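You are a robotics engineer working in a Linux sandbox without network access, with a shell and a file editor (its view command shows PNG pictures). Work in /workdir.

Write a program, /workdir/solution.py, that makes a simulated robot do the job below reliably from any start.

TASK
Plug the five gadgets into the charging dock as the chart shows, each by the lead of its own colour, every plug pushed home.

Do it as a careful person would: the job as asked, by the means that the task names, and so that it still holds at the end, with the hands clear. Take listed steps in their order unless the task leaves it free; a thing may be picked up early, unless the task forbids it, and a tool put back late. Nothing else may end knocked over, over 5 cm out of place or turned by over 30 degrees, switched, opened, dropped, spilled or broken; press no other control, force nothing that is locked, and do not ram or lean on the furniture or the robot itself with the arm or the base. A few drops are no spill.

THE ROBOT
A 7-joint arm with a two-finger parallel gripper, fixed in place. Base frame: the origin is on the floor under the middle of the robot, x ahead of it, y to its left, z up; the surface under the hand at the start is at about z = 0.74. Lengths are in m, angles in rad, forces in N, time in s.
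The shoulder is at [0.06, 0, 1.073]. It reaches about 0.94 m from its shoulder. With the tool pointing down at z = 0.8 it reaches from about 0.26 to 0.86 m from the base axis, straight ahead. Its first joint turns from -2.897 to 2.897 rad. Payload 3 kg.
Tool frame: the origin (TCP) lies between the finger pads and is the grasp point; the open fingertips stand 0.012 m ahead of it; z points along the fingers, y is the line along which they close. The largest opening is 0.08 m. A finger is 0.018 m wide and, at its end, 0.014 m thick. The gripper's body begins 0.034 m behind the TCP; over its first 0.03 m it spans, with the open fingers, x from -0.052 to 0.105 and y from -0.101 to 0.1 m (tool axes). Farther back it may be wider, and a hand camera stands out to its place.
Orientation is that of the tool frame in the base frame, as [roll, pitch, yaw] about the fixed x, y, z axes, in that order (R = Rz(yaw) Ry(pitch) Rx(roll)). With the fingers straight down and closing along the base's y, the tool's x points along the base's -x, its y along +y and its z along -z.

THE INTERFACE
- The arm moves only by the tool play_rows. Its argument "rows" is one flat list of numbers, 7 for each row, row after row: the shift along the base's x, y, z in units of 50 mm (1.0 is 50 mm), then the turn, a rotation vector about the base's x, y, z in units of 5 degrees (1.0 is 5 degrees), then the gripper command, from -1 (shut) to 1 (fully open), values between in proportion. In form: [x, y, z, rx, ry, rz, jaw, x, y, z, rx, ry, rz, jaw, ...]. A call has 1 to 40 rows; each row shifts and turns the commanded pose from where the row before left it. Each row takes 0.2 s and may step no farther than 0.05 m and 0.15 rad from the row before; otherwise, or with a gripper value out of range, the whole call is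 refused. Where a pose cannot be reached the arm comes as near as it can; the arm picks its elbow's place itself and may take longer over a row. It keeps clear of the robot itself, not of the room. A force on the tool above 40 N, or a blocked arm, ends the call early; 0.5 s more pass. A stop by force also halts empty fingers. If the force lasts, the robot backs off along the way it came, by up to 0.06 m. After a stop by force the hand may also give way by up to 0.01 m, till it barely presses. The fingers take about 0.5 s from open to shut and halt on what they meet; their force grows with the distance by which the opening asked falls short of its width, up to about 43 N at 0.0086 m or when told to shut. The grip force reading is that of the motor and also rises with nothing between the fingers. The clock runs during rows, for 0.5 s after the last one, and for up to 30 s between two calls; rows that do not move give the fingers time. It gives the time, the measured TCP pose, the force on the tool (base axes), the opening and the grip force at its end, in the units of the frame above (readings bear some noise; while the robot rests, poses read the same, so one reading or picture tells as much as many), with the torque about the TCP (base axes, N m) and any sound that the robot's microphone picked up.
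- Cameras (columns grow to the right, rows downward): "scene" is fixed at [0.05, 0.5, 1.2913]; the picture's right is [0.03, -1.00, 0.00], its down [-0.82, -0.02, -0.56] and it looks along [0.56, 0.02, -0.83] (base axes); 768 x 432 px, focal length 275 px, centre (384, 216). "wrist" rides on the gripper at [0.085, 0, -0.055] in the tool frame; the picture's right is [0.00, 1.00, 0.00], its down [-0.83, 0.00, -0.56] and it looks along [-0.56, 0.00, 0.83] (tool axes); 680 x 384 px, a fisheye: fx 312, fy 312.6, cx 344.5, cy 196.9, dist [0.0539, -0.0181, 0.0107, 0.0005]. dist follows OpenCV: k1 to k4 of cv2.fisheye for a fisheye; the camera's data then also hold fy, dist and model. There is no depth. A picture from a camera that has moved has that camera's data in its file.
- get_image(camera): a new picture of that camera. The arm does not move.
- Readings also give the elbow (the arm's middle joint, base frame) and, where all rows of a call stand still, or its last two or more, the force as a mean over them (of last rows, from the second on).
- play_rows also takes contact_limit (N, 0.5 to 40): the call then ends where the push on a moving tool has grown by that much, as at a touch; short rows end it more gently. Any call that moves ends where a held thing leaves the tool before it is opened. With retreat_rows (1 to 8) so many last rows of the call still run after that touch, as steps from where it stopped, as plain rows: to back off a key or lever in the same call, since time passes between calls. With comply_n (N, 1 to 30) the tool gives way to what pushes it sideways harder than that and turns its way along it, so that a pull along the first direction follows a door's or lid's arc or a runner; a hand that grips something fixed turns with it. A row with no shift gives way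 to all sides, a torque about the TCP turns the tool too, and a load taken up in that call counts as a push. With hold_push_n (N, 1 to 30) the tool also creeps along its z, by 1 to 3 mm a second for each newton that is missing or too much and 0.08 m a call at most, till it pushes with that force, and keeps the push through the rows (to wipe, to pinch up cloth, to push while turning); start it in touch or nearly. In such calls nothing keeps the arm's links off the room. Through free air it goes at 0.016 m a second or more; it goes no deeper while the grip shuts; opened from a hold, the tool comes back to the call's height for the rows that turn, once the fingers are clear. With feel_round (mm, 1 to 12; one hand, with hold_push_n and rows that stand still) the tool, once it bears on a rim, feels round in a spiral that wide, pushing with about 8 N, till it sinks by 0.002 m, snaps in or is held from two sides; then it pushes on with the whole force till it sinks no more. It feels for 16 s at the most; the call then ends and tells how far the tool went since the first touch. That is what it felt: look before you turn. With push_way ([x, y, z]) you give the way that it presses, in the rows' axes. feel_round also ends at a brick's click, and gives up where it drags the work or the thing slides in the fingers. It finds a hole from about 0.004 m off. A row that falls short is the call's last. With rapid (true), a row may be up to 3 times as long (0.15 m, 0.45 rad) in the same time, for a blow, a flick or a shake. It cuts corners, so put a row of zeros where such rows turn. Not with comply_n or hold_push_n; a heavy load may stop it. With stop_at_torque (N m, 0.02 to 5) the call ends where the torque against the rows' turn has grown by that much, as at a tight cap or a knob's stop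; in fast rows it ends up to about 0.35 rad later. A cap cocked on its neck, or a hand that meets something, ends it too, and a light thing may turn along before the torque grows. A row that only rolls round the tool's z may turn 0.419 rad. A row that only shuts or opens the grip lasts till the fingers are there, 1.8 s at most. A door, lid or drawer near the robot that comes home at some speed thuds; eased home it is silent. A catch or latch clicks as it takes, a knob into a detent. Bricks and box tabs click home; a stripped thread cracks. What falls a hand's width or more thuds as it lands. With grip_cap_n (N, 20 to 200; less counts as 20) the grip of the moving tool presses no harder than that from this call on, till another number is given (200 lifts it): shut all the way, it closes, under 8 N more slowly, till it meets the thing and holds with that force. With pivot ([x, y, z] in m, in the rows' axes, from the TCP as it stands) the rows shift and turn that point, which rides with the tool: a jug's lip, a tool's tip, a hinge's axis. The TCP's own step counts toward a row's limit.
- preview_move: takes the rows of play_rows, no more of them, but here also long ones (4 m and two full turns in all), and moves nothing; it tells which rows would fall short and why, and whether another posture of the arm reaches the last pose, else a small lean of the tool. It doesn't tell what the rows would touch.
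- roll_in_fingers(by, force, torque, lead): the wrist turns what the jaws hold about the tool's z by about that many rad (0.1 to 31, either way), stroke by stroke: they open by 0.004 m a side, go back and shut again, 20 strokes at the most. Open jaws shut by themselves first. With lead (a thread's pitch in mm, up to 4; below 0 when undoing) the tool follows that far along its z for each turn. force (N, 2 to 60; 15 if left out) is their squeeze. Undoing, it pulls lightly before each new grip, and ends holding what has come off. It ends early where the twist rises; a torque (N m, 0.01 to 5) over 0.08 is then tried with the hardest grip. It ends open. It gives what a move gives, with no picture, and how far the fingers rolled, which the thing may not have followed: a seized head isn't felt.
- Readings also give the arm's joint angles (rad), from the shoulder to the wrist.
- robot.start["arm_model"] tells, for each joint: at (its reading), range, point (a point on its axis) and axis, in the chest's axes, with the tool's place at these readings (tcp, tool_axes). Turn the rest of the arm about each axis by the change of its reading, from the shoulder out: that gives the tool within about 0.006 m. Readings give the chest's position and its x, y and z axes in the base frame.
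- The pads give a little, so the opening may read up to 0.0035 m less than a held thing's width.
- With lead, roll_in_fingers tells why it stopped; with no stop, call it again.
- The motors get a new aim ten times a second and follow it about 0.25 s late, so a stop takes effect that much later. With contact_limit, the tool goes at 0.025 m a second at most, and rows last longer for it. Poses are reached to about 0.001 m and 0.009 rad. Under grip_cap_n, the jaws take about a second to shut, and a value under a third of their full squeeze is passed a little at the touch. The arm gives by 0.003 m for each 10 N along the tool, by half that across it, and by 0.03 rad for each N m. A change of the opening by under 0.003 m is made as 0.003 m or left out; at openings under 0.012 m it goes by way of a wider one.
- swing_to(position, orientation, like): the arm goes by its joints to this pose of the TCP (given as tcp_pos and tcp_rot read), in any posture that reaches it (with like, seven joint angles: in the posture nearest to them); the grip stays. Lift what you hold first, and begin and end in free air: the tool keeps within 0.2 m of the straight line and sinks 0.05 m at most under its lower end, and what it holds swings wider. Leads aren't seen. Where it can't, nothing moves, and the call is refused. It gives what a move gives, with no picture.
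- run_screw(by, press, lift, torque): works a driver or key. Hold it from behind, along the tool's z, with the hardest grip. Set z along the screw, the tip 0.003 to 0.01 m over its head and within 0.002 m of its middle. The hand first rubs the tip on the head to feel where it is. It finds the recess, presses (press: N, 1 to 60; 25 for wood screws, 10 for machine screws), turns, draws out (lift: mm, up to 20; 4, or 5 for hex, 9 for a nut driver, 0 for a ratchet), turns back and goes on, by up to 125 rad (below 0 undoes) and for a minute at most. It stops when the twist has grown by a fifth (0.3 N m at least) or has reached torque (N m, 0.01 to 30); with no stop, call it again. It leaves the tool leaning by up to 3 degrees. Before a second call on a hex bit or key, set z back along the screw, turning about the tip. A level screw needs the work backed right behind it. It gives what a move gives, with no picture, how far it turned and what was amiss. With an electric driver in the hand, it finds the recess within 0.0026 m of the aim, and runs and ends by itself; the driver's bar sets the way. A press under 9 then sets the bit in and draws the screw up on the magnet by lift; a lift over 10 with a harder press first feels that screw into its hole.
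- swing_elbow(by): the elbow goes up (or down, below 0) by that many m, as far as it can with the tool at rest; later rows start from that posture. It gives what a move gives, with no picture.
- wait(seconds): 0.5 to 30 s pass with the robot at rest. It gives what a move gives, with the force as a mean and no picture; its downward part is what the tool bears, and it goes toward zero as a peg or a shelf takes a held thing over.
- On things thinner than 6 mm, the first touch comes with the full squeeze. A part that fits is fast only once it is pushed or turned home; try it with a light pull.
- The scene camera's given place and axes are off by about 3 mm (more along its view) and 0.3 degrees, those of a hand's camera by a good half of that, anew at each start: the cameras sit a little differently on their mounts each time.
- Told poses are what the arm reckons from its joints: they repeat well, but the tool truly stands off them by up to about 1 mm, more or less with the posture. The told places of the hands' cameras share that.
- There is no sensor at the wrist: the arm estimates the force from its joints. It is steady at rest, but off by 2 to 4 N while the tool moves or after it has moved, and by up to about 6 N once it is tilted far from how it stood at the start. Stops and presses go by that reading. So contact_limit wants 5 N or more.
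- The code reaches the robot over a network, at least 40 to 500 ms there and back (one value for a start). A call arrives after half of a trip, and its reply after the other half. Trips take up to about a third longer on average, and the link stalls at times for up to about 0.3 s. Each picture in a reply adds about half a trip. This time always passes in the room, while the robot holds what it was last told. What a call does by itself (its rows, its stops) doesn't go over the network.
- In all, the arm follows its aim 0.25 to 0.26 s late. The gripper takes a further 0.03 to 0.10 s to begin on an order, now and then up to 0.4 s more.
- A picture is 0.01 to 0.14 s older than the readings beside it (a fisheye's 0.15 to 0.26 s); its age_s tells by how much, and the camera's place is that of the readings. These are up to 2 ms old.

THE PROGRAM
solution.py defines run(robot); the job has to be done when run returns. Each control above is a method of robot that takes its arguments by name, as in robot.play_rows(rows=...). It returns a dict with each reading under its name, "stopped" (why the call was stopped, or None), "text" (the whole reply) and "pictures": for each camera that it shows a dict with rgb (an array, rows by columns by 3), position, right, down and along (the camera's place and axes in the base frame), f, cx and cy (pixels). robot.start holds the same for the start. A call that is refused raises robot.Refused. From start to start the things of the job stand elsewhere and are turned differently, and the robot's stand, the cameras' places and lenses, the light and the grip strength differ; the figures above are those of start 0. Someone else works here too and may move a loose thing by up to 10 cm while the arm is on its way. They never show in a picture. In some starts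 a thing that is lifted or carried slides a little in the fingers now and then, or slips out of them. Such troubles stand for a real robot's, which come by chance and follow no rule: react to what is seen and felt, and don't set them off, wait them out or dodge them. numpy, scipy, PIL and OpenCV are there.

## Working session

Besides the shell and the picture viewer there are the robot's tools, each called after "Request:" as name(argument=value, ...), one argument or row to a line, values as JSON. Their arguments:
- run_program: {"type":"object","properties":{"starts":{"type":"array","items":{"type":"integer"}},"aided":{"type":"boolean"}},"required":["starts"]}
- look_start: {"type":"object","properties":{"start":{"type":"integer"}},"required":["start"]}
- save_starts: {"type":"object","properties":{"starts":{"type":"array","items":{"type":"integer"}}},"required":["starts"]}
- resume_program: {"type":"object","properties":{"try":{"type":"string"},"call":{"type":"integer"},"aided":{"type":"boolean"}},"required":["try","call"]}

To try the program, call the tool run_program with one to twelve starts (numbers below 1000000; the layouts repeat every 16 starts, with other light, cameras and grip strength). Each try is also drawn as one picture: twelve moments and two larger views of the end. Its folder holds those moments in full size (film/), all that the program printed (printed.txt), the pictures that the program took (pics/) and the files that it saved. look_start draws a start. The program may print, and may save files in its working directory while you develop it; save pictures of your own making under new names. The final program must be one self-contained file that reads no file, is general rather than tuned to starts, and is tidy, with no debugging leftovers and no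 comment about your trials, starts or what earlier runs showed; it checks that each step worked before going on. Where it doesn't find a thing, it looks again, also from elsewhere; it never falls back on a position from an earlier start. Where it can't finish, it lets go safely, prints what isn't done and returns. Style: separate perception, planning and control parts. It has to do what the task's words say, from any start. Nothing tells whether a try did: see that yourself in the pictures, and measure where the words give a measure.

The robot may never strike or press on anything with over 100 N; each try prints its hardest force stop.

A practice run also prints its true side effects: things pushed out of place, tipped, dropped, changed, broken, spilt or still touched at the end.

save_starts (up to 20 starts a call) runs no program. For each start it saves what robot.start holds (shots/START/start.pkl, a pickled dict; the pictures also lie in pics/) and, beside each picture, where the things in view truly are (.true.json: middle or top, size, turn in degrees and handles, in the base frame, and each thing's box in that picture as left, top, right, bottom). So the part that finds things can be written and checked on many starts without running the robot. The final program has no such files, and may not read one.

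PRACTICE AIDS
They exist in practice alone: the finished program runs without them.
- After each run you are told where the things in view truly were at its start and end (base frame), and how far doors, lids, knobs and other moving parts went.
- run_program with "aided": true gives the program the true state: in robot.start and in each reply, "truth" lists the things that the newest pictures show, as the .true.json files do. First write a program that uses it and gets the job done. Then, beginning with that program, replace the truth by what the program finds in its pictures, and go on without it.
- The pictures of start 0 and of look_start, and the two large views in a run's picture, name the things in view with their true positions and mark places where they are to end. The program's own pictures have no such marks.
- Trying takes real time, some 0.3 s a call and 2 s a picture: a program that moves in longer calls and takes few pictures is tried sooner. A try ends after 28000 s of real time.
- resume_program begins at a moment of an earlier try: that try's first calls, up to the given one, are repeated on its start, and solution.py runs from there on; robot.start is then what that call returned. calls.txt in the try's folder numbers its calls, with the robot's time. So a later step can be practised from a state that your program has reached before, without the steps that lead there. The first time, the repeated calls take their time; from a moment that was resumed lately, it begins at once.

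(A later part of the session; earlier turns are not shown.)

```bash
cd /workdir; cat src/c_dock.py src/d_gadgets.py src/e_chart.py
```

```text
def dock_template(step):
    """The dock from above (white top, dark slots, grey digits, dark surround) and where that holds."""
    grid = sheet(np.zeros(2), np.array([1.0, 0]), np.array([0, 1.0]), 0.108, 0.108, step)
    x, y = grid[..., 0], grid[..., 1]
    left, right, front, back = DOCK_TOP
    look = ((x > left) & (x < right) & (y > front) & (y < back)).astype(np.float32)
    for k in range(-2, 3):
        look[(abs(x - k * SLOT_PITCH) < 0.0066) & (abs(y) < 0.0028)] = 0
        look[(abs(x - k * SLOT_PITCH) < 0.005) & (abs(y - DIGIT_ROW) < 0.009)] = 0.4
    mask = (x > left - 0.009) & (x < right + 0.009) & (y > front - 0.009) & (y < back + 0.009)
    return ((look - look[mask].mean()) * mask).astype(np.float32), mask.astype(np.float32)


def find_dock(view, around, reach):
    """The best match for the dock within reach of a point: a rough Site and the match's score."""
    step = 0.002
    centre = np.array([around[0], around[1], TABLE_Z + DOCK_HEIGHT])
    grid = sheet(centre, np.array([1.0, 0, 0]), np.array([0, 1.0, 0]), reach + 0.108, reach + 0.108, step)
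    whiteness = np.log(view.sample(view.rgb, grid).min(2).astype(np.float32) + 15)
    look, mask = dock_template(step)
    half = look.shape[0] // 2

    def match(degrees):
        warp = cv2.getRotationMatrix2D((half, half), degrees, 1)
        t, m = (cv2.warpAffine(a, warp, a.shape) for a in (look, mask))
        total, squares = (cv2.matchTemplate(a, m, cv2.TM_CCORR) for a in (whiteness, whiteness ** 2))
        spread = np.maximum(squares - total ** 2 / m.sum(), 0) + 0.01 * m.sum()
        score = cv2.matchTemplate(whiteness, t, cv2.TM_CCORR) / np.sqrt(spread * (t * t).sum())
        _, best, _, (i, j) = cv2.minMaxLoc(score)
        return best, degrees, i, j

    rough = max(match(a) for a in range(-180, 180, 3))[1]
    score, degrees, i, j = max(match(rough + a) for a in np.arange(-2, 2.1, 0.5))
    return Site(grid[j + half, i + half].copy(), np.radians(degrees)), score


def find_hole(view, guess, site, size, reach):
    """A dark hole of this size in a level top near guess: its middle's pixel and a score. None if unclear."""
    step, border = 0.00025, 0.0025
    half = np.array(size) / 2 + border
    grid = sheet(guess, site.along, site.back, half[0] + reach, half[1] + reach, step)
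    if not view.shows(grid[[0, 0, -1, -1], [0, -1, 0, -1]]).all():
        return None
    offsets = sheet(np.zeros(2), np.array([1.0, 0]), np.array([0, 1.0]), half[0], half[1], step)
    look = np.clip((np.abs(offsets) - np.array(size) / 2).max(2) / 0.001 + 0.5, 0, 1).astype(np.float32)
    score = cv2.matchTemplate(view.sample(view.light, grid), look, cv2.TM_CCOEFF_NORMED)
    _, best, _, (i, j) = cv2.minMaxLoc(score)
    if best < 0.6 or not (0 < i < score.shape[1] - 1 and 0 < j < score.shape[0] - 1):
        return None
    weight = np.clip(score - 0.9 * best, 0, None)
    rows, columns = np.indices(score.shape)
    i, j = (columns * weight).sum() / weight.sum(), (rows * weight).sum() / weight.sum()
    shift = (i - (score.shape[1] - 1) / 2) * site.along - (j - (score.shape[0] - 1) / 2) * site.back
    return view.project(guess + shift * step), best


def white_of(views, site):
    """The colour of the dock's top, between its slots."""
    spots = np.array([[site.at((k + 0.5) * SLOT_PITCH, b, DOCK_HEIGHT) for k in range(-2, 2)] for b in (-0.02, -0.01, 0)])
    seen = [v.sample(v.rgb, spots)[v.shows(spots)] for v in views]
    seen = np.concatenate(seen).astype(float)
    light = seen.mean(1)
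    usable = (light > 0.6 * np.median(light)) & (seen.max(1) < 250)
    return np.median(seen[usable if usable.sum() > 5 else light > 0], 0)


def calibrate(views, site):
    """Fits the dock's frame and the wrist camera's mount to the slots in several views.

    Returns the site, the lens and the number of slot sightings that agree with them."""
    lens = Lens(white=white_of(views, site))

    def model(x):
        fitted = Lens(x[4:], lens.white)
        for view in views:
            view.use(fitted)
        return Site(x[:3], x[3]), fitted

    def errors(x):
        fitted = model(x)[0]
        seen = [view.project(fitted.slot(k)) - pixel for view, k, pixel in sightings]
        return np.concatenate(seen + [[(fitted.table - TABLE_Z) / 0.0008], x[4:7] / 0.004, x[7:] / 0.007])

    x = np.r_[site.origin, site.yaw, np.zeros(6)]
    for reach in (0.007, 0.0025):
        site = model(x)[0]
        sightings = [(view, k, hole[0]) for view in views for k in range(1, 6)
                     if (hole := find_hole(view, site.slot(k), site, WIDE.hole, reach))]
        if len(sightings) < 6:
            return site, lens, 0
        x = least_squares(errors, x, x_scale=0.001, loss="soft_l1", f_scale=0.5).x
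    agree = int((np.linalg.norm(errors(x)[:-7].reshape(-1, 2), axis=1) < 1.5).sum())
    return *model(x), agree


def find_socket(views, site, colour):
    """The socket in the top of the gadget of this colour, or None."""
    step, back = 0.001, 0.078
    best = (0.0, None)
    for height in np.arange(0.06, 0.15, 0.0015):
        grid = sheet(site.at(0, back, height), site.along, site.back, 0.2, 0.016, step)
        scores = []
        for view in views:
            paint, light = view.sample(view.colour(colour), grid), view.sample(view.light, grid)
            rim_paint, rim_light = ((135 * cv2.blur(a, (15, 9)) - 55 * cv2.blur(a, (11, 5))) / 80 for a in (paint, light))
            scores.append(rim_paint ** 2 * np.clip(1 - cv2.blur(light, (5, 3)) / (rim_light + 0.01), 0, 1))
        score = np.sqrt(np.clip(scores, 0, None)).mean(0)
        score[:7], score[-7:] = 0, 0
        if score.max() > best[0]:
            best = (score.max(), grid[np.unravel_index(score.argmax(), score.shape)])
    if best[0] < 0.3:
        return None
    found = []
    for shape in (SMALL_FLAT, SMALL_ROUND):
        seen = [(view, *hole) for view in views if (hole := find_hole(view, best[1], site, shape.hole, 0.003))]
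        if len(seen) >= 2:
            place, miss = meeting_point([s[0] for s in seen], [s[1] for s in seen])
            if miss < 0.0015:
                found.append((sum(s[2] for s in seen), Socket(place, shape)))
    return max(found, key=lambda f: f[0])[1] if found else None


def read_chart(view, bench):
    """The slot for each colour, from the order in which the chart's lines reach its drawn slots. None if unclear."""
    site = bench.site
    grid = sheet(site.at(0, 0.29, 0.13), site.along, unit(UP + 0.9 * site.back), 0.4, 0.22, 0.001)
    free = ~view.covered_by(bench.coloured_things())
    grey = np.ptp(view.rgb / view.lens.white, axis=2) < 0.25 * view.light
    paper = (view.sample((grey & free & (view.light > 0.7)).astype(np.float32), grid) > 0.5).astype(np.uint8)
    paper = cv2.morphologyEx(cv2.morphologyEx(paper, cv2.MORPH_OPEN, disc(5)), cv2.MORPH_CLOSE, disc(25))
    outlines = cv2.findContours(paper, cv2.RETR_EXTERNAL, cv2.CHAIN_APPROX_SIMPLE)[0]
    if not outlines:
        return None
    page = cv2.fillConvexPoly(np.zeros_like(paper), cv2.convexHull(max(outlines, key=cv2.contourArea)), 1)
    page, ends = cv2.erode(page, disc(21)), {}
    for colour in COLOURS:
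        ink = view.colour(colour) * free
        if colour == "pink":                    # the blurred edge of a red line looks pink
            ink = ink * (cv2.dilate(view.colour("red"), disc(5)) < 0.3)
        count, labels, stats, _ = cv2.connectedComponentsWithStats((view.sample(ink, grid) > 0.3) * page)
        rows, columns = np.nonzero(np.isin(labels, [k for k in range(1, count) if stats[k, cv2.CC_STAT_AREA] > 35]))
        if len(rows) == 0:
            return None
        ends[colour] = np.array([columns[rows > rows.max() - 4].mean(), rows.max()])
    order = sorted(ends, key=lambda colour: ends[colour][0])
    steps = np.diff([ends[colour] for colour in order], axis=0)
    if np.linalg.norm(np.diff(steps, axis=0), axis=1).max() > 0.3 * steps[:, 0].mean():
        return None
    return {colour: number + 1 for number, colour in enumerate(order)}
```

```bash
cd /workdir; cat src/f_plugs.py src/m_kin.py src/n_room.py
```

```text
WORST_MISFIT = 0.3


def outline_distance(pixels, corners):
    """How far pixels lie outside the convex outline of these corners; negative inside."""
    hull = corners[cv2.convexHull(corners.astype(np.float32), returnPoints=False)[:, 0]]
    edges = np.roll(hull, -1, 0) - hull
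    normals = np.column_stack([edges[:, 1], -edges[:, 0]]) / (np.linalg.norm(edges, axis=1, keepdims=True) + 1e-9)
    return (pixels @ normals.T - (normals * hull).sum(1)).max(1)


class Patch:
    """The colour around a plug in one view, to be compared with the model of that plug."""

    def __init__(self, view, colour, plug, margin):
        self.view = view
        corners = view.project(np.vstack(plug.parts()))
        scale = view.focal[0] / np.linalg.norm(plug.centre - view.place)
        pad, stride = margin * scale, max(1, int(scale / 1400))
        low = np.maximum(corners.min(0) - pad, 0).astype(int)
        high = np.maximum(np.minimum(corners.max(0) + pad, view.rgb.shape[1::-1]).astype(int), low)
        pixels = np.mgrid[low[0]:high[0]:stride, low[1]:high[1]:stride].reshape(2, -1).T
        self.pixels = pixels[outline_distance(pixels, corners) < pad]
        at = (self.pixels[:, 1], self.pixels[:, 0])
        self.seen = view.cover(colour)[at]
        body = (view.cover(colour) > 0.4).astype(np.uint8)
        under_a_cord = cv2.morphologyEx(body, cv2.MORPH_CLOSE, disc(int(0.003 * scale) * 2 + 1)) > body
        self.weight = np.where(under_a_cord[at], 0.3, 1.0)

    def model(self, plug):
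        body, boot, tip = (np.clip(0.5 - outline_distance(self.pixels, self.view.project(part)) / 2.5, 0, 1)
                           for part in plug.parts())
        tip_in_front = (self.view.place - plug.centre) @ plug.axis > plug.shape.length / 2
        return np.maximum(body, boot) * (1 - tip * tip_in_front)

    def errors(self, plug):
        return (self.model(plug) - self.seen) * self.weight

    def misfit(self, plug):
        """The wrongly coloured area as a share of the plug's outline."""
        area = (self.model(plug) * self.weight).sum()
        return float((self.errors(plug) ** 2).sum() / area) if area > 20 else 9.0


def fit_plug(views, colour, guess, spread, margin=0.005, extra=None):
    """Fits a plug's pose to its colour in these views.

    spread tells how far it may be from the guess: along its own axes (m) and about them (rad), at the point
    by which it is held. extra gives further weighted errors for a pose."""
    patches = [Patch(view, colour, guess, margin) for view in views]

    def pose(x):
        step = (x - 1) * spread
        axes = guess.axes @ turn(step[3:])
        return replace(guess, centre=guess.hold + guess.axes @ step[:3] + HOLD_BEHIND * axes[:, 0], axes=axes)

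    def errors(x):
        plug = pose(x)
        return np.concatenate([0.5 * patch.errors(plug) for patch in patches] + [x - 1, extra(plug) if extra else []])

    plug = pose(least_squares(errors, np.ones(6), diff_step=0.01, max_nfev=15, ftol=1e-3).x)
    return replace(plug, misfit=float(np.mean([patch.misfit(plug) for patch in patches])))


def lying(shape, place, heading, table, on_edge=False):
    """A plug that lies on the table under place."""
    x = level(heading)
    centre = np.array([place[0], place[1], table + (shape.width if on_edge else shape.thickness) / 2])
    return Plug(shape, centre, np.column_stack([x, np.cross(UP, x), UP]), on_edge)


def ways_to_lie(shape):
    return [False] if shape == SMALL_ROUND else [False, True]


def table_paint(view, bench, colour, step):
    """Where this colour shows, as if it all lay on the table: a grid of points and a mask."""
    site = bench.site
    grid = sheet(site.at(0, -0.07, 0.004), site.along, site.back, 0.48, 0.2, step)
    loose = view.cover(colour) * ~view.covered_by(bench.coloured_things())
    return grid, (view.sample(loose, grid) > 0.4).astype(np.uint8)


def thick_spots(view, bench, colour):
    """Where this colour is thicker than a cord: the middle and the direction of each spot."""
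    step = 0.0005
    grid, paint = table_paint(view, bench, colour, step)
    thick = cv2.morphologyEx(cv2.morphologyEx(paint, cv2.MORPH_CLOSE, disc(11)), cv2.MORPH_OPEN, disc(15))
    count, labels, stats, _ = cv2.connectedComponentsWithStats(thick)
    spots = [grid[labels == k] for k in range(1, count) if 70e-6 < stats[k, cv2.CC_STAT_AREA] * step ** 2 < 1500e-6]
    return [(points.mean(0), np.linalg.eigh(np.cov(points.T))[1][:, 2]) for points in spots]


def find_plugs(views, bench, colour, shapes):
    """The loose plugs of this colour and of these shapes: the best fit for each shape that is seen."""
    spots = [(view, *spot) for view in views for spot in thick_spots(view, bench, colour)]
    spots.sort(key=lambda s: np.linalg.norm(s[0].place - s[1]))
    fits = []
    for k, (view, place, direction) in enumerate(spots):
        if all(np.linalg.norm(place - earlier[1]) > 0.012 for earlier in spots[:k]):
            poses = [lying(shape, place, sign * direction, bench.site.table, on_edge)
                     for shape in shapes for sign in (1, -1) for on_edge in ways_to_lie(shape)]
            fits += [(k, fit_plug([view], colour, pose, (0.004, 0.002, 0.001, 0.05, 0.07, 0.1), 0.007)) for pose in poses]
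    choices = [[(-1 - i, None)] + [fit for fit in fits if fit[1].shape == shape] for i, shape in enumerate(shapes)]
    distinct = (choice for choice in itertools.product(*choices) if len({k for k, _ in choice}) == len(shapes))
    best = min(distinct, key=lambda choice: sum(plug.misfit if plug else WORST_MISFIT for _, plug in choice))
    return {plug.shape: plug for _, plug in best if plug}


def refit_lying(views, bench, colour, plug):
    """A plug's pose from closer views, whether it lies flat or on edge."""
    poses = [lying(plug.shape, plug.centre, plug.axis, bench.site.table, on_edge) for on_edge in ways_to_lie(plug.shape)]
    return min((fit_plug(views, colour, pose, (0.003, 0.003, 0.002, 0.06, 0.1, 0.1)) for pose in poses), key=lambda p: p.misfit)


def clutter(views, bench):
    """Points on the leads that lie about, each from the view that is nearest to it."""
    points = []
    for view, colour in itertools.product(views, COLOURS):
        grid, paint = table_paint(view, bench, colour, 0.001)
        thick = cv2.morphologyEx(paint, cv2.MORPH_OPEN, disc(7))
        found = (grid + 0.005 * thick[..., None] * UP)[::2, ::2][paint[::2, ::2] > 0]
        distances = [np.linalg.norm(found - other.place, axis=1) for other in views]
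        points.append(found[np.argmin(distances, 0) == views.index(view)])
    return np.vstack(points)


def crossings_over(views, bench, colour, plug):
    """How often the lead of this plug passes under other leads."""
    view = min(views, key=lambda v: np.linalg.norm(v.place - plug.centre))
    grid, own = table_paint(view, bench, colour, 0.001)
    others = np.max([table_paint(view, bench, other, 0.001)[1] for other in COLOURS if other != colour], 0)
    heaps = cv2.connectedComponents(own | cv2.dilate(others, disc(7)))[1]
    under_plug = heaps[np.linalg.norm(grid - plug.centre, axis=2) < 0.008].max()
    areas = cv2.connectedComponentsWithStats(own * (heaps == under_plug))[2][1:, cv2.CC_STAT_AREA]
    return int((areas > 40).sum()) - 1


# ======================================================================================================
# Planning
# ======================================================================================================

class Kinematics:
    """The arm's joints, from the model that the robot tells."""

    def __init__(self, start):
        model, chest = start["arm_model"], np.array(start["chest axes"], float).T
        origin = np.array(start["chest position"], float)
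        self.rest, self.limits = np.array(model["at"]), np.array(model["range"])
        self.axes = np.array([unit(chest @ a) for a in model["axis"]])
        self.points = np.array(model["point"]) @ chest.T + origin
        self.tcp, self.tool = chest @ model["tcp"] + origin, chest @ np.array(model["tool_axes"]).T

    def forward(self, joints):
        """The TCP, the tool's axes, and each joint's axis and a point on it."""
        r, t, axes, points = np.eye(3), np.zeros(3), [], []
        steps = Rotation.from_rotvec(self.axes * (joints - self.rest)[:, None]).as_matrix()
        for axis, point, step in zip(self.axes, self.points, steps):
            axes.append(r @ axis)
            points.append(r @ point + t)
            t, r = t + r @ (point - step @ point), r @ step
        return r @ self.tcp + t, r @ self.tool, np.array(axes), np.array(points)

    def plain_posture(self, position, axes):
        """Elbow up, facing the position, with the last joint turned the way that its range allows."""
        offset = position - self.points[0]
        joints = np.array([np.arctan2(offset[1], offset[0]), 0.4, 0, 1.9, 0, 0.85, 0])
        flat, heading = self.forward(joints)[1], level(axes[:, 0])
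        middle = self.limits[6].mean()
        twist = np.arctan2(heading @ flat[:, 1], heading @ flat[:, 0])
        joints[6] = (twist - middle + np.pi) % (2 * np.pi) - np.pi + middle
        return joints

    def solve(self, position, axes):
        """Joint angles near the plain posture that reach this pose, or None."""
        low, high = self.limits[:, 0] + 0.06, self.limits[:, 1] - 0.06
        joints = np.clip(self.plain_posture(position, axes), low, high)
        for _ in range(40):
            tcp, tool, joint_axes, points = self.forward(joints)
            error = np.r_[position - tcp, 0.3 * turn_between(tool, axes)]
            if np.linalg.norm(error) < 5e-4:
                return joints
            jacobian = np.vstack([np.cross(joint_axes, tcp - points).T, 0.3 * joint_axes.T])
            for _ in range(3):
                step = jacobian.T @ np.linalg.solve(jacobian @ jacobian.T + 2e-4 * np.eye(6), error)
                stuck = ((joints <= low) & (step < 0)) | ((joints >= high) & (step > 0))
                if not stuck.any():
                    break
                jacobian[:, stuck] = 0
            joints = np.clip(joints + step * min(1.0, 0.3 / max(np.abs(step).max(), 1e-9)), low, high)
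        return None

    def heading_change(self, from_position, from_axes, to_position, to_axes):
        """The turn about the vertical between two poses, the way round that the last joint can go."""
        a, b = self.plain_posture(from_position, from_axes), self.plain_posture(to_position, to_axes)
        return (b[0] - a[0]) - (b[6] - a[6])

    def line(self, start, goal, step=0.03):
        """Poses on the straight way from one pose to another, at most a row apart."""
        (p0, r0), (p1, r1) = start, goal
        swing = self.heading_change(p0, r0, p1, r1)
        rest = turn_between(r0, turn(-swing * UP) @ r1)
        count = int(max(1, np.ceil(np.linalg.norm(p1 - p0) / step), np.ceil((abs(swing) + np.linalg.norm(rest)) / 0.13)))
        return [(p0 + (p1 - p0) * s, turn(swing * s * UP) @ turn(rest * s) @ r0) for s in np.arange(1, count + 1) / count]

    def reaches(self, *poses):
        return all(self.solve(*pose) is not None for pose in poses)


# The hand in the tool's axes: palm, the box behind it, camera and wrist, each by a low and a high corner.
HAND = np.array([[[-0.032, -0.101, -0.11], [0.032, 0.101, -0.034]], [[-0.052, -0.045, -0.13], [0.0, 0.045, -0.045]],
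                 [[0.03, -0.025, -0.11], [0.106, 0.025, -0.048]], [[-0.05, -0.05, -0.26], [0.05, 0.05, -0.11]]])
HAND_CORNERS = np.array([corner for box in HAND for corner in itertools.product(*box.T)])
WRIST_CAMERA = np.array([0.085, 0.0, -0.055])
FINGER_ENDS = np.array([[-0.009, 0.0, 0.012], [0.009, 0.0, 0.012]])


def finger_boxes(opening):
    inner, outer = opening / 2, opening / 2 + 0.017
    return np.array([[[-0.009, inner, -0.034], [0.009, outer, 0.012]], [[-0.009, -outer, -0.034], [0.009, -inner, 0.012]]])


def box_distance(points, boxes):
    """How far each point is from the nearest of these boxes; negative inside."""
    beyond = np.abs(points[:, None] - boxes.mean(1)) - (boxes[:, 1] - boxes[:, 0]) / 2
    return (np.linalg.norm(np.maximum(beyond, 0), axis=2) + np.minimum(beyond.max(2), 0)).min(1)


def box_surface(box):
    """Points on the top and the sides of a box."""
    step = 0.007 if np.prod(box[1] - box[0]) < 0.002 else 0.03
    points = np.stack(np.meshgrid(*[np.linspace(a, b, int((b - a) / step) + 2) for a, b in box.T]), -1).reshape(-1, 3)
    return points[(points == box[1]).any(1) | (points == box[0])[:, :2].any(1)]


class Room:
    """What the hand has to keep off: the fixed things, the table, and if it can, the leads that lie about."""

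    def __init__(self, bench, loose=np.zeros((0, 3))):
        self.site, self.loose, self.boxes = bench.site, loose, np.array(bench.boxes())
        surface = np.vstack([box_surface(box) for box in self.boxes])
        self.fixed = self.site.at(0, 0, 0) + surface @ np.array([self.site.along, self.site.back, UP])

    def clearance(self, pose, opening):
        """The hand's distance from the fixed things and, fingers apart, from the table."""
        position, axes = pose
        near = self.fixed[np.linalg.norm(self.fixed - (position - 0.1 * axes[:, 2]), axis=1) < 0.19]
        gaps = box_distance((near - position) @ axes, np.vstack([HAND, finger_boxes(opening)]))
        return min(gaps.min(initial=1.0), (position[2] + HAND_CORNERS @ axes[2]).min() - self.site.table)

    def plug_clearance(self, plug):
        return box_distance(self.site.local(np.vstack(plug.parts())), self.boxes).min()

    def in_the_way(self, pose, boxes, margin):
        """How many points of the leads lie within a margin of these boxes of the tool."""
        position, axes = pose
        near = self.loose[np.linalg.norm(self.loose - position, axis=1) < 0.16]
        return int((box_distance((near - position) @ axes, boxes) < margin).sum())

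    def crowding(self, place, radius):
        return int((np.linalg.norm((self.loose - place)[:, :2], axis=1) < radius).sum())


def viewpoint(place, heading, lean):
    """The tool's pose that puts the wrist camera at this place. It looks straight down at a lean of 34."""
    axes = tool_axes(heading, lean)
    return place - axes @ WRIST_CAMERA, axes


def raised(pose, by):
    return pose[0] + by * UP, pose[1]


def plan_route(room, kinematics, start, goal, opening, lowest, held=None):
    """Up, across and down, as low as the room allows but with the TCP at least this high: the corners of the way."""
    for height in room.site.table + np.arange(lowest, 0.4, 0.02):
        rise, fall = (raised(pose, max(0.0, height - pose[0][2])) for pose in (start, goal))
        across = kinematics.line(rise, fall, 0.02)
        limit = min(0.008, room.clearance(rise, opening), room.clearance(fall, opening))
        if limit <= 0 or any(room.clearance(pose, opening) < limit for pose in across):
            continue
        carried = [held.carried(*pose) for pose in across] if held else []
        if all(room.plug_clearance(plug) > 0.006 and plug.tip[2] > room.site.table + 0.008 for plug in carried):
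            return [rise, fall, goal]
    return None
```

```bash
cd /workdir; cat src/o_plan.py src/s_arm.py
```

```text
TAKE_LEAN = 46.0                # the hand's lean over a lying plug; its back just clears the table
PROP_ANGLE = 9.0                # how far from upright a plug stands when it is set on its tip
PLAY = 0.005                    # between each finger and the plug, as the hand comes down round it
CAGE = 0.0025                   # the same, while the hand shifts its hold
TETHER = 0.22                   # how far from its seated end a lead's other end is worked on


def hold_angle(grip):
    """How far a held plug points away from the fingers' direction, toward the camera, in degrees."""
    return np.degrees(np.arctan2(grip.axis[0], grip.axis[2]))


def grasp_pose(plug, lean, floor, shift=0.0):
    """The tool's pose round a lying plug, with the fingers' lowest edge at the height of floor."""
    axes = tool_axes(plug.axis, lean)
    lowest = FINGER_ENDS[0 if lean > 0 else 1] if abs(lean) > 5 else FINGER_ENDS.mean(0)
    place = plug.hold + shift * level(plug.axis)
    return np.array([place[0], place[1], floor]) - axes @ lowest, axes


def upright_pose(grip, tip, heading, tilt=0.0):
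    """The tool's pose that puts the held plug's tip at this place, tilted from upright toward heading."""
    axes = tool_axes(heading, tilt - hold_angle(grip))
    return tip - axes @ grip.tip, axes


def plan_grasps(room, kinematics, plug):
    """Ways to take a lying plug, the best first, each as a pose and whether the plug has to be taken anew."""
    opening, underside = plug.across + 2 * PLAY, max(room.site.table, plug.centre[2] - plug.height / 2 - 0.001)
    options = []
    for lean, floor, shift in itertools.product((TAKE_LEAN, 0, 20, -20), (0.001, 0.004), (0, 0.006, 0.012, -0.006)):
        if lean == TAKE_LEAN and (shift or floor > 0.002):
            continue
        pose = grasp_pose(plug, lean, underside + floor, shift)
        touched = room.in_the_way(pose, finger_boxes(opening + 0.002), 0.001) + room.in_the_way(pose, HAND, 0.001) / 4
        cost = (0 if lean == TAKE_LEAN else 2 + abs(lean) / 10) + 600 * floor + 150 * abs(shift) + min(touched, 30) / 2
        options.append((cost, len(options), pose, lean != TAKE_LEAN))
    for _, _, pose, interim in sorted(options):
        if min(room.clearance(raised(pose, h), opening) for h in (0, 0.02, 0.05)) > 0.003 \
                and kinematics.reaches(pose, raised(pose, 0.05)):
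            yield pose, interim


def work_spots(room, near, heading, anchor):
    """Places and headings on the table's free front, the nearest and least turned first."""
    site, spots = room.site, []
    for along, back in itertools.product(np.arange(-0.24, 0.25, 0.02), (-0.09, -0.11, -0.13, -0.15, -0.17)):
        place = site.at(along, back, 0)
        if anchor is None or np.linalg.norm((place - anchor)[:2]) < TETHER:
            for degrees in range(-105, 106, 15):
                turned = np.degrees(np.arccos(np.clip(site.heading(degrees) @ level(heading), -1, 1)))
                cost = np.linalg.norm((place - near)[:2]) / 0.04 + turned / 40 + abs(degrees) / 120
                spots.append((cost, place, site.heading(degrees)))
    return sorted(spots, key=lambda spot: spot[0])


def cheapest(options, extra_cost):
    """Of options sorted by a first cost, the one with the least whole cost. extra_cost gives None to rule one out."""
    best = (np.inf, None)
    for cost, *option in options:
        if cost >= best[0]:
            break
        extra = extra_cost(best[0] - cost, *option)
        if extra is not None and cost + extra < best[0]:
            best = (cost + extra, option)
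    return best[1]


def plan_lay_down(room, kinematics, plug, anchor):
    """Where to lay a plug so that the leaning hand has room round it: the plug as it will lie, or None."""
    opening = plug.across + 2 * CAGE

    def extra_cost(budget, place, heading):
        laid = lying(plug.shape, place, heading, room.site.table, plug.on_edge)
        poses = [grasp_pose(laid, lean, room.site.table + 0.001) for lean in (0, TAKE_LEAN)]
        cost = sum(room.crowding(place + s * heading, 0.016) for s in (-0.02, 0, 0.02)) / 3
        cost += room.in_the_way(poses[1], finger_boxes(opening), 0.006) / 2 + room.in_the_way(poses[1], HAND, 0.002) / 8
        if cost < budget and min(room.clearance(pose, opening) for pose in poses) > 0.006 and kinematics.reaches(*poses):
            return cost
        return None

    spot = cheapest(work_spots(room, plug.centre, plug.axis, anchor), extra_cost)
    return spot and lying(plug.shape, *spot, room.site.table, plug.on_edge)


def plan_pivot(room, kinematics, grip, pose, anchor, tilt):
    """Where to set a held plug on its tip to turn it in the fingers: the tool's pose, or None."""
    def extra_cost(budget, place, heading):
        first = upright_pose(grip, place, heading, tilt)
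        last = (first[0] + 0.022 * heading - 0.003 * UP, first[1])
        cost = room.crowding(place, 0.016) / 2 + (room.in_the_way(first, HAND, 0.002) + room.in_the_way(last, HAND, 0.002)) / 8
        if cost < budget and min(room.clearance(p, grip.across) for p in (first, raised(last, 0.003))) > 0.002 \
                and kinematics.reaches(first, last, raised(first, 0.03)):
            return cost
        return None

    spot = cheapest(work_spots(room, grip.carried(*pose).centre, pose[1][:, 0], anchor), extra_cost)
    return spot and upright_pose(grip, *spot, tilt)


def plan_insertion(room, kinematics, grip, socket):
    """The heading with which the hand has most room to put the held plug into this socket, or None."""
    if grip.shape == SMALL_ROUND:
        choices = (0, -30, 30, -60, 60, -90, 90)
    else:
        choices = (-90, 90) if grip.on_edge else (0,)
    options = []
    for degrees in choices:
        heading = room.site.heading(degrees)
        home, over = (upright_pose(grip, socket.place + h * UP, heading) for h in (-grip.shape.tip, 0.03))
        gap = room.clearance(home, grip.across + 2 * CAGE)
        if gap > 0.002 and kinematics.reaches(home, over):
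            options.append((min(gap, 0.008) - abs(degrees) * 1e-5, degrees))
    return room.site.heading(max(options)[1]) if options else None


def best_hold_angle(room, kinematics, grip, socket):
    """The angle in the fingers to aim for: one that will do for this socket even if it is missed by some."""
    def works(angle):
        axis = np.array([np.sin(np.radians(angle)), 0, np.cos(np.radians(angle))])
        axes = np.column_stack([axis, grip.axes[:, 1], np.cross(axis, grip.axes[:, 1])])
        turned = replace(grip, centre=grip.hold + HOLD_BEHIND * axis, axes=axes)
        return plan_insertion(room, kinematics, turned, socket) is not None

    angles = np.arange(2, 31, 4)
    good = np.array([works(angle) for angle in angles], float)
    return float(angles[np.argmax(np.convolve(good, [1, 3, 1], "same") - np.abs(angles - 13) / 100)])


class TapSearch:
    """Where a hole may be, after taps that missed it. Offsets are across and along the camera's line of sight."""

    def __init__(self, window):
        self.window = np.array(window)
        self.grid = np.stack(np.meshgrid(*[np.arange(-0.004, 0.00401, 0.0002)] * 2), -1)
        spread = (self.grid / (0.0005, 0.0008)) ** 2
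        self.belief = np.exp(-spread.sum(2) / 2) + 0.03 * np.exp(-spread.sum(2) / 12)

    def _finds(self, offset):
        return np.exp(-(((self.grid - offset) / self.window) ** 4).sum(2))

    def missed(self, offset):
        self.belief = self.belief * (1 - 0.85 * self._finds(offset))

    def next(self):
        chance = cv2.filter2D(self.belief, -1, self._finds(np.zeros(2)), borderType=cv2.BORDER_CONSTANT)
        return self.grid[np.unravel_index(chance.argmax(), chance.shape)]


# ======================================================================================================
# Control
# ======================================================================================================

class Setback(Exception):
    """A step did not work; the job looks again and starts that plug anew."""


class Arm:
    """Moves the tool to poses. Rows count from the commanded pose, so that is kept beside the measured one."""

    def __init__(self, robot):
        self.robot, self.kinematics = robot, Kinematics(robot.start)
        self.lens, self.jaw = Lens(), 1.0
        self._read(robot.start)
        self.aim = self.pose

    def _read(self, reply):
        self.position = np.array(reply["tcp_pos"], float)
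        self.axes = Rotation.from_euler("xyz", reply["tcp_rot"]).as_matrix()
        self.force = np.array(reply["wrist_force"], float)
        self.opening = float(reply["gripper_width"])
        self.squeeze = float(reply["grasp_force"])
        self.joints = np.array(reply["joint angles"], float)
        self.text = reply.get("text") or ""
        self.stopped = reply.get("stopped")

    @property
    def pose(self):
        return self.position, self.axes

    def follow(self, poses, **options):
        """Goes through these poses, a row for each. False if that was cut short."""
        for first in range(0, len(poses), 40):
            rows = []
            for position, axes in poses[first:first + 40]:
                rows += [*(position - self.aim[0]) / 0.05, *np.degrees(turn_between(self.aim[1], axes)) / 5, self.jaw]
                self.aim = (position, axes)
            self._read(self.robot.play_rows(rows=[float(v) for v in rows], **options))
            if self.stopped or "out of reach" in self.text:
                self.aim = self.pose
                return False
        return True

    def move(self, *poses, step=0.03, **options):
        """Goes to these poses one after the other, on straight ways."""
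        path = [self.aim]
        for pose in poses:
            if np.linalg.norm(pose[0] - path[-1][0]) + np.linalg.norm(turn_between(path[-1][1], pose[1])) > 1e-6:
                path += self.kinematics.line(path[-1], pose, step)
        return self.follow(path[1:], **options)

    def shift(self, by, **options):
        return self.move((self.aim[0] + by, self.aim[1]), **options)

    def reach(self, pose, within=0.0003, **options):
        """Goes to a pose nearby, and makes up for what the tool is off by."""
        for _ in range(3):
            self.aim = self.pose
            if not self.move(pose, **options):
                return False
            if np.linalg.norm((self.position - pose[0])[:2]) < within:
                break
        self.aim = self.pose
        return True

    def rest(self, rows=2, **options):
        return self.follow([self.aim] * rows, **options)

    def set_jaws(self, opening):
        self.jaw = float(np.clip(opening / 0.04 - 1, -1, 1))

    def jaws(self, opening):
        self.set_jaws(opening)
        self.rest(3)

    def straighten(self):
        """Brings a posture that has wandered back to the plain one. The hand has to be in free air."""
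        plain = self.kinematics.solve(*self.aim)
        if plain is None or np.abs(plain - self.joints).max() < 0.3:
            return
        orientation = Rotation.from_matrix(self.aim[1]).as_euler("xyz")
        try:
            self._read(self.robot.swing_to(position=self.aim[0].tolist(), orientation=orientation.tolist(), like=plain.tolist()))
        except self.robot.Refused:
            return
        self.aim = self.pose

    def look(self):
        self.rest(1)
        return View(self.robot.get_image(camera="wrist")["pictures"]["wrist"], self.lens)
```

```bash
cd /workdir; cat src/t_skills.py src/u_job.py dev/d1.py dev/build.py
```

```text
class Handling:
    """Takes one plug from the table into its socket."""

    def __init__(self, arm, bench, loose, colour, socket, anchor):
        self.arm, self.kinematics, self.bench = arm, arm.kinematics, bench
        self.room, self.table = Room(bench, loose), bench.site.table
        self.colour, self.socket, self.anchor = colour, socket, anchor
        self.grip = None

    def plug_in(self, plug):
        self.take(plug)
        self.stand_up()
        self.insert()

    # -- moving ---------------------------------------------------------------------------------------

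    def carry(self, goal, lowest):
        """Brings the held plug to a pose, and gives up if its cord holds it back."""
        arm = self.arm
        route = plan_route(self.room, self.kinematics, arm.aim, goal, self.grip.across, lowest, self.grip)
        if route is None:
            raise Setback("there is no free way for the plug")
        if not arm.move(*route, contact_limit=12):
            raise Setback("the plug was held up on its way")
        self.check_grip()

    def touch_down(self, depth):
        """Lowers the tool till it touches."""
        if self.arm.shift(-depth * UP, step=0.004, contact_limit=5):
            raise Setback("nothing was touched")

    def check_grip(self):
        if abs(self.arm.opening + 0.0011 - self.grip.across) > 0.0015:
            raise Setback("the plug is not between the fingers as it should be")

    # -- taking ---------------------------------------------------------------------------------------

    def take(self, plug):
        """Ends with the plug held flat on the table by the leaning hand."""
        arm = self.arm
        for _ in range(2):
            pose, interim = next(plan_grasps(self.room, self.kinematics, plug), (None, None))
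            if pose is None:
                raise Setback("the hand has no room round the plug")
            over = raised(pose, 0.05)
            if np.linalg.norm(turn_between(arm.axes, over[1])) < 0.2 and np.linalg.norm(arm.position - over[0]) < 0.02:
                break
            arm.set_jaws(0.05)
            route = plan_route(self.room, self.kinematics, arm.aim, over, 0.05, 0.16)
            if route is None or not arm.move(*route):
                raise Setback("the hand did not get over the plug")
            plug = refit_lying([arm.look()], self.bench, self.colour, plug)
            note("over", plug, interim)
            if plug.misfit > WORST_MISFIT:
                raise Setback("the plug is no longer where it was")
        else:
            pose, interim = next(plan_grasps(self.room, self.kinematics, plug), (pose, interim))
        arm.set_jaws(plug.across + 2 * PLAY)
        arm.reach(raised(pose, 0.025), 0.0006)
        if not arm.move(pose, step=0.005, contact_limit=7) and arm.position[2] > pose[0][2] + 0.003:
            raise Setback("the fingers did not get down beside the plug")
        if interim:
            self.shut_on(plug)
            plug = self.lay_down_and_lean()
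        self.align_and_shut(plug)

    def shut_on(self, plug):
        """Shuts the fingers; they square the plug, flat or on edge."""
        arm = self.arm
        arm.jaws(0)
        on_edge = min(ways_to_lie(plug.shape), key=lambda way: abs(replace(plug, on_edge=way).across - 0.0011 - arm.opening))
        middle = plug.centre - ((plug.centre - arm.position) @ arm.axes[:, 1]) * arm.axes[:, 1]
        squared = lying(plug.shape, middle, np.cross(UP, arm.axes[:, 1]), plug.centre[2] - plug.height / 2, on_edge)
        self.grip = squared.seen_from(*arm.pose)
        note("shut", self.grip, arm.opening, arm.squeeze)
        self.check_grip()

    def lay_down_and_lean(self):
        """Lays the plug where there is room, and leans the hand round it while the loosened fingers keep it there."""
        arm = self.arm
        self.room.loose = self.room.loose[np.linalg.norm(self.room.loose - self.grip.carried(*arm.pose).centre, axis=1) > 0.03]
        plug = plan_lay_down(self.room, self.kinematics, self.grip.carried(*arm.pose), self.anchor)
        if plug is None:
            raise Setback("there is no room to lay the plug down")
        axes = plug.axes @ self.grip.axes.T
        down = (plug.centre - axes @ self.grip.centre, axes)
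        self.carry(raised(down, 0.012), 0.04)
        arm.move(down, step=0.004, contact_limit=6)
        arm.jaws(plug.across + 2 * CAGE)
        self.grip = None
        leans = np.linspace(tool_lean(arm.axes), TAKE_LEAN, 12)
        if not arm.move(*[grasp_pose(plug, lean, self.table + 0.002) for lean in leans], step=0.003):
            raise Setback("the hand could not lean round the plug")
        return plug

    def align_and_shut(self, plug):
        """Looks at the plug between the open fingers, moves along it to the right place, and shuts."""
        arm = self.arm
        plug = fit_plug([arm.look()], self.colour, lying(plug.shape, plug.centre, plug.axis, self.table, plug.on_edge),
                        (0.005, 0.002, 0.0005, 0.1, 0.04, 0.1), 0.009)
        note("caged", plug)
        if plug.misfit > WORST_MISFIT:
            raise Setback("the plug has left the fingers")
        pose = grasp_pose(plug, TAKE_LEAN, self.table + 0.001)
        arm.reach((pose[0], arm.axes), 0.0007)
        self.shut_on(plug)
        self.measure_grip(arm.look(), (0.003, 0.0005, 0.0005, 0.01, 0.03, 0.02))

    def measure_grip(self, view, spread, extra=None):
        guess = self.grip.carried(*self.arm.pose)
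        plug = fit_plug([view], self.colour, guess, spread, 0.006, extra)
        self.grip = plug.seen_from(*self.arm.pose)
        note("grip", self.grip)
        if plug.misfit > WORST_MISFIT:
            raise Setback("the plug does not sit in the fingers as it should")

    # -- turning it in the fingers --------------------------------------------------------------------

    def stand_up(self):
        """Turns the plug in the fingers till the hand can put it upright into its socket."""
        wanted = best_hold_angle(self.room, self.kinematics, self.grip, self.socket)
        for _ in range(3):
            self.pivot(wanted)
            angle = hold_angle(self.grip)
            if abs(angle - wanted) < 12 and plan_insertion(self.room, self.kinematics, self.grip, self.socket) is not None:
                return
        raise Setback("the plug would not turn in the fingers")

    def pivot(self, wanted):
        """Presses the plug's tip on the table and, with a light grip, moves the hand on over it."""
        arm, angle = self.arm, hold_angle(self.grip)
        tilt = np.clip((angle - wanted) / 2, -PROP_ANGLE, PROP_ANGLE)
        pose = plan_pivot(self.room, self.kinematics, self.grip, arm.pose, self.anchor, tilt)
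        if pose is None:
            raise Setback("there is no room to turn the plug")
        self.carry(raised(pose, 0.01), 0.045)
        free = arm.force[2]
        self.touch_down(0.018)
        note("touch", self.grip.carried(*arm.pose).tip[2] - self.table)
        arm.rest(3, grip_cap_n=20)
        for _ in range(5):
            missing = 15 - (arm.force[2] - free)
            if missing > 1.5:
                arm.shift(-missing / 3500 * UP, step=0.002)
        lever = np.linalg.norm(self.grip.tip - self.grip.hold)
        stroke = lever * (np.sin(np.radians(tilt)) + np.sin(np.radians(angle - wanted - tilt)))
        note("press", arm.force[2] - free, stroke, wanted)
        arm.shift((stroke + np.sign(stroke) * 0.002) * level(arm.axes[:, 0]), step=0.002)
        note("stroked", arm.force[2] - free)
        arm.shift(0.02 * UP, step=0.01, grip_cap_n=200)
        arm.move((arm.aim[0] + 0.015 * UP, tool_axes(arm.axes[:, 0], 0)))
        self.check_grip()
        axes = turn([0, np.radians(wanted - angle), 0]) @ self.grip.axes
        self.grip = replace(self.grip, centre=self.grip.hold + HOLD_BEHIND * axes[:, 0], axes=axes)
        self.measure_grip(arm.look(), (0.002, 0.0005, 0.001, 0.01, 0.2, 0.02))

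    # -- putting it in --------------------------------------------------------------------------------

    def insert(self):
        arm, site, socket = self.arm, self.bench.site, self.socket
        heading = plan_insertion(self.room, self.kinematics, self.grip, socket)
        self.carry(upright_pose(self.grip, socket.place + 0.025 * UP, heading), 0.08)
        arm.reach(upright_pose(self.grip, socket.place + 0.025 * UP, heading), 0.001)
        view, seen_at = arm.look(), arm.pose
        self.measure_grip(view, (0.003, 0.0005, 0.001, 0.01, 0.08, 0.02))
        hole, found = socket.place, find_hole(view, socket.place, site, socket.shape.hole, 0.003)
        if found:
            hole = view.on_plane(found[0], socket.place)
        note("hole", site.local(hole) - site.local(socket.place), found and found[1])
        beside = hole + (0.008 * site.back if socket.shape == WIDE else -0.0115 * np.sign(site.local(hole)[0] + 0.01) * site.along)
        axes = arm.axes
        arm.move((beside + 0.006 * UP - axes @ self.grip.tip, axes), step=0.01)
        free = arm.force[2]
        self.touch_down(0.012)
        touched = arm.pose
        note("touch", self.grip.carried(*touched).tip[2] - hole[2], arm.force[2] - free)

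        def off_the_top(plug):
            return [(plug.seen_from(*seen_at).carried(*touched).tip[2] - hole[2]) / 0.0001]

        plug = fit_plug([view], self.colour, self.grip.carried(*seen_at), (0.003, 0.0005, 0.001, 0.01, 0.08, 0.02), 0.006, off_the_top)
        self.grip = plug.seen_from(*seen_at)
        note("grip", self.grip)
        arm.shift(0.004 * UP)
        self.tap_in(hole, heading, free)
        self.push_home(hole, free)
        self.let_go()

    def tip_offset(self, hole):
        return self.grip.carried(*self.arm.pose).tip - hole

    def tap_in(self, hole, heading, free):
        """Taps round the hole's likeliest place till the tip sinks in."""
        arm, plane = self.arm, np.array([np.cross(UP, heading), heading])
        search = TapSearch((0.0005, 0.0007) if self.socket.shape == WIDE else (0.0009, 0.0009))
        for _ in range(20):
            aim = search.next()
            arm.reach(upright_pose(self.grip, hole + aim @ plane + 0.0025 * UP, heading))
            arm.shift(-0.0065 * UP, step=0.003)
            if self.tip_offset(hole)[2] < -0.0005 and arm.force[2] - free < 11:
                arm.shift(-0.002 * UP)
            offset = self.tip_offset(hole)
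            note("tap", aim, plane @ offset, offset[2], arm.force[2] - free)
            if offset[2] < -0.0017:
                return
            search.missed(plane @ offset)
            arm.shift((hole[2] + 0.0025 - (self.grip.carried(*arm.aim).tip[2])) * UP)
        raise Setback("the plug did not find the hole")

    def push_home(self, hole, free):
        arm, snapped = self.arm, False
        column = arm.position
        for _ in range(25):
            depth, push = -self.tip_offset(hole)[2], arm.force[2] - free
            note("push", depth, push, snapped, arm.position - column, arm.force)
            if push > 31 or (snapped and push > 15):
                break
            sideways = (column - arm.position) * (1, 1, 0)
            arm.shift(0.5 * sideways - max(0.0015, min(0.005, self.grip.shape.tip - depth)) * UP, step=0.002)
            snapped = snapped or "snap" in arm.text
        arm.shift((arm.position - arm.aim[0]) * (0, 0, 1))
        if not snapped and depth < self.grip.shape.tip - 0.001:
            raise Setback("the plug did not go home")

    def let_go(self):
        self.arm.jaws(self.grip.across + 2 * CAGE)
        self.grip = None
        self.arm.shift(0.06 * UP, step=0.01)


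# ======================================================================================================
# The job
# ======================================================================================================

# Places of the wrist camera (along, back, height in the dock's frame) with the hand's heading and lean.
SURVEY_VIEWS = ((0, -0.11, 0.29, 0, 0), (-0.15, -0.03, 0.27, -65, 0), (-0.03, -0.03, 0.24, 0, 0), (0.17, 0, 0.29, 85, 0),
                (0, -0.07, 0.26, 0, -28))
TABLE_VIEWS = ((0.15, -0.135, 0.33, 0, 15), (-0.15, -0.135, 0.33, 0, 15))


class Job:
    def __init__(self, robot):
        self.robot, self.arm = robot, Arm(robot)
        self.bench = self.chart = None

    def look_from(self, site, along, back, height, heading, lean):
        arm = self.arm
        goal = viewpoint(site.at(along, back, height), site.heading(heading), lean)
        arm.move(raised(arm.aim, max(0.0, min(goal[0][2], site.table + 0.24) - arm.aim[0][2])))
        arm.set_jaws(0.08)
        arm.move(goal)
        return arm.look()

    def survey(self):
        arm = self.arm
        site = max((find_dock(View(p), (0.45, 0.25), 0.45) for p in self.robot.start["pictures"].values()), key=lambda f: f[1])[0]
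        arm.move(raised(arm.aim, max(0.0, 1.02 - arm.position[2])))
        position, axes = viewpoint(site.at(0, -0.12, 0.32), site.heading(0), 0)
        arm.move((np.array([position[0], position[1], arm.aim[0][2]]), axes))
        arm.straighten()
        views = [self.look_from(site, *SURVEY_VIEWS[0])]
        site = find_dock(views[0], site.origin, 0.1)[0]
        views += [self.look_from(site, *place) for place in SURVEY_VIEWS[1:]]
        site, arm.lens, _ = calibrate(views, site)
        self.bench = Bench(site, {colour: find_socket(views, site, colour) for colour in COLOURS})
        self.chart = read_chart(views[-1], self.bench)

    def look_over_table(self):
        site = self.bench.site
        places = sorted(TABLE_VIEWS, key=lambda place: np.linalg.norm(site.at(*place[:3]) - self.arm.position))
        views = [self.look_from(site, *places[0])]
        self.arm.straighten()
        return views + [self.look_from(site, *places[1])]

    def slot(self, colour):
        return Socket(self.bench.site.slot(self.chart[colour]), WIDE)

    def is_home(self, socket):
        return any(np.linalg.norm(socket.place - seated.place) < 0.005 for seated in self.bench.seated)

    def next_plug(self, views):
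        """The small plug of a lead that is half done, else the wide plug of a lead that lies on top."""
        sockets = self.bench.sockets
        open_leads = sorted((c for c in COLOURS if not self.is_home(sockets[c])), key=lambda c: sockets[c].place[2])
        for colour in open_leads:
            if self.is_home(self.slot(colour)):
                plug = find_plugs(views, self.bench, colour, [sockets[colour].shape]).get(sockets[colour].shape)
                return colour, plug
        options = []
        for colour in open_leads:
            plug = find_plugs(views, self.bench, colour, [WIDE, sockets[colour].shape]).get(WIDE)
            if plug:
                options.append((crossings_over(views, self.bench, colour, plug), len(options), colour, plug))
                if options[-1][0] == 0:
                    break
        return min(options)[2:]

    def do_next_plug(self):
        views = self.look_over_table()
        colour, plug = self.next_plug(views)
        note("next", colour, plug)
        wide = plug.shape == WIDE
        socket = self.slot(colour) if wide else self.bench.sockets[colour]
        Handling(self.arm, self.bench, clutter(views, self.bench), colour, socket, None if wide else self.slot(colour).place).plug_in(plug)
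        self.bench.seated.append(socket)


import pickle,base64
np.set_printoptions(precision=1,suppress=True,linewidth=200)
DEV={'calls':0,'job':None,'truth':None,'log':open('log.txt','w')}
def _f(a):
    j=DEV['job']
    if isinstance(a,Plug):
        k=('W' if a.shape==WIDE else 'r' if a.shape==SMALL_ROUND else 's')+('E' if a.on_edge else '')
        if np.linalg.norm(a.centre)<0.1: return '%s a=%.1f yaw=%.1f hold%s tip%s m%.2f'%(k,hold_angle(a),np.degrees(a.axis[1]),a.hold*1000,a.tip*1000,a.misfit)
        s=j.bench.site; return '%s %s hd%.0f p%.0f m%.2f'%(k,s.local(a.centre)*1000,np.degrees(np.arctan2(a.axis@s.along,-a.axis@s.back)),np.degrees(a.axis[2]),a.misfit)
    if isinstance(a,np.ndarray): return str(a*1000 if np.abs(a).max()<0.2 else a)
    if isinstance(a,(float,np.floating)): return '%.1fmm'%(a*1000) if abs(a)<0.05 else '%.2f'%a
    return str(a)
def note(*a):
    DEV['log'].write('[%d t%.0f] '%(DEV['calls'],DEV.get('t',0))+' '.join(_f(x) for x in a)+'\n'); DEV['log'].flush()
class Spy:
    def __init__(s,r): s.r=r; s.start=r.start; s.Refused=r.Refused
    def __getattr__(s,n):
        def f(**k):
            o=getattr(s.r,n)(**k); DEV['calls']+=1; DEV['t']=o.get('time',DEV.get('t',0))
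            if n=='get_image' and o.get('truth') and DEV.get('h') and DEV['h'].grip is not None:
                h=DEV['h']; nm=('wide ' if h.grip.shape==WIDE else 'small ')+h.colour+' plug'
                for t in o['truth']:
                    if t['name']==nm: note('   truth hold~',(np.array(t['centre'])-h.arm.position)@h.arm.axes,'tilt',t['tilt'],'lean',tool_lean(h.arm.axes),'foot',t['foot_top_z'])
            if o.get('stopped') and not (k.get('contact_limit',99)<8): note('STOP',o['stopped'][:100],o['wrist_force'])
            if 'out of reach' in (o.get('text') or ''): note('SHORT',[l for l in o['text'].split('\n') if 'reach' in l],o['joint angles'])
            return o
        return f
_hi=Handling.__init__
def _h(s,*a): _hi(s,*a); DEV['h']=s
Handling.__init__=_h
def save(job):
    pickle.dump(dict(calls=DEV['calls'],origin=job.bench.site.origin,yaw=job.bench.site.yaw,mount=job.arm.lens.mount,white=job.arm.lens.white,chart=job.chart,
      sockets={c:(s.place,s.shape==SMALL_ROUND) for c,s in job.bench.sockets.items()},seated=[(s.place,s.shape==WIDE,s.shape==SMALL_ROUND) for s in job.bench.seated],model=job.arm.kinematics.__dict__),open('state%d.pkl'%DEV['calls'],'wb'))
def run(robot):
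    robot=Spy(robot); job=DEV['job']=Job(robot); job.survey()
    pickle.dump((job.bench.site.origin,job.bench.site.yaw,job.arm.lens.mount,job.arm.lens.white),open('cal.pkl','wb'))
    try:
        for k in range(NPLUGS):
            save(job); job.do_next_plug()
        job.look_over_table()
    except Setback as e:
        note('SETBACK',e); print('SETBACK',e); job.arm.look(); robot.get_image(camera='scene')
    print('seated',len(job.bench.seated))
NPLUGS=2
import glob,sys
src=''.join(open(f).read() for f in sorted(glob.glob('/workdir/src/[a-y]_*.py')))
extra=''.join(open('/workdir/dev/'+f).read() for f in sys.argv[1:])
open('/workdir/solution.py','w').write(src.rstrip()+'\n'+('\n\n'+extra if extra else ''))
```

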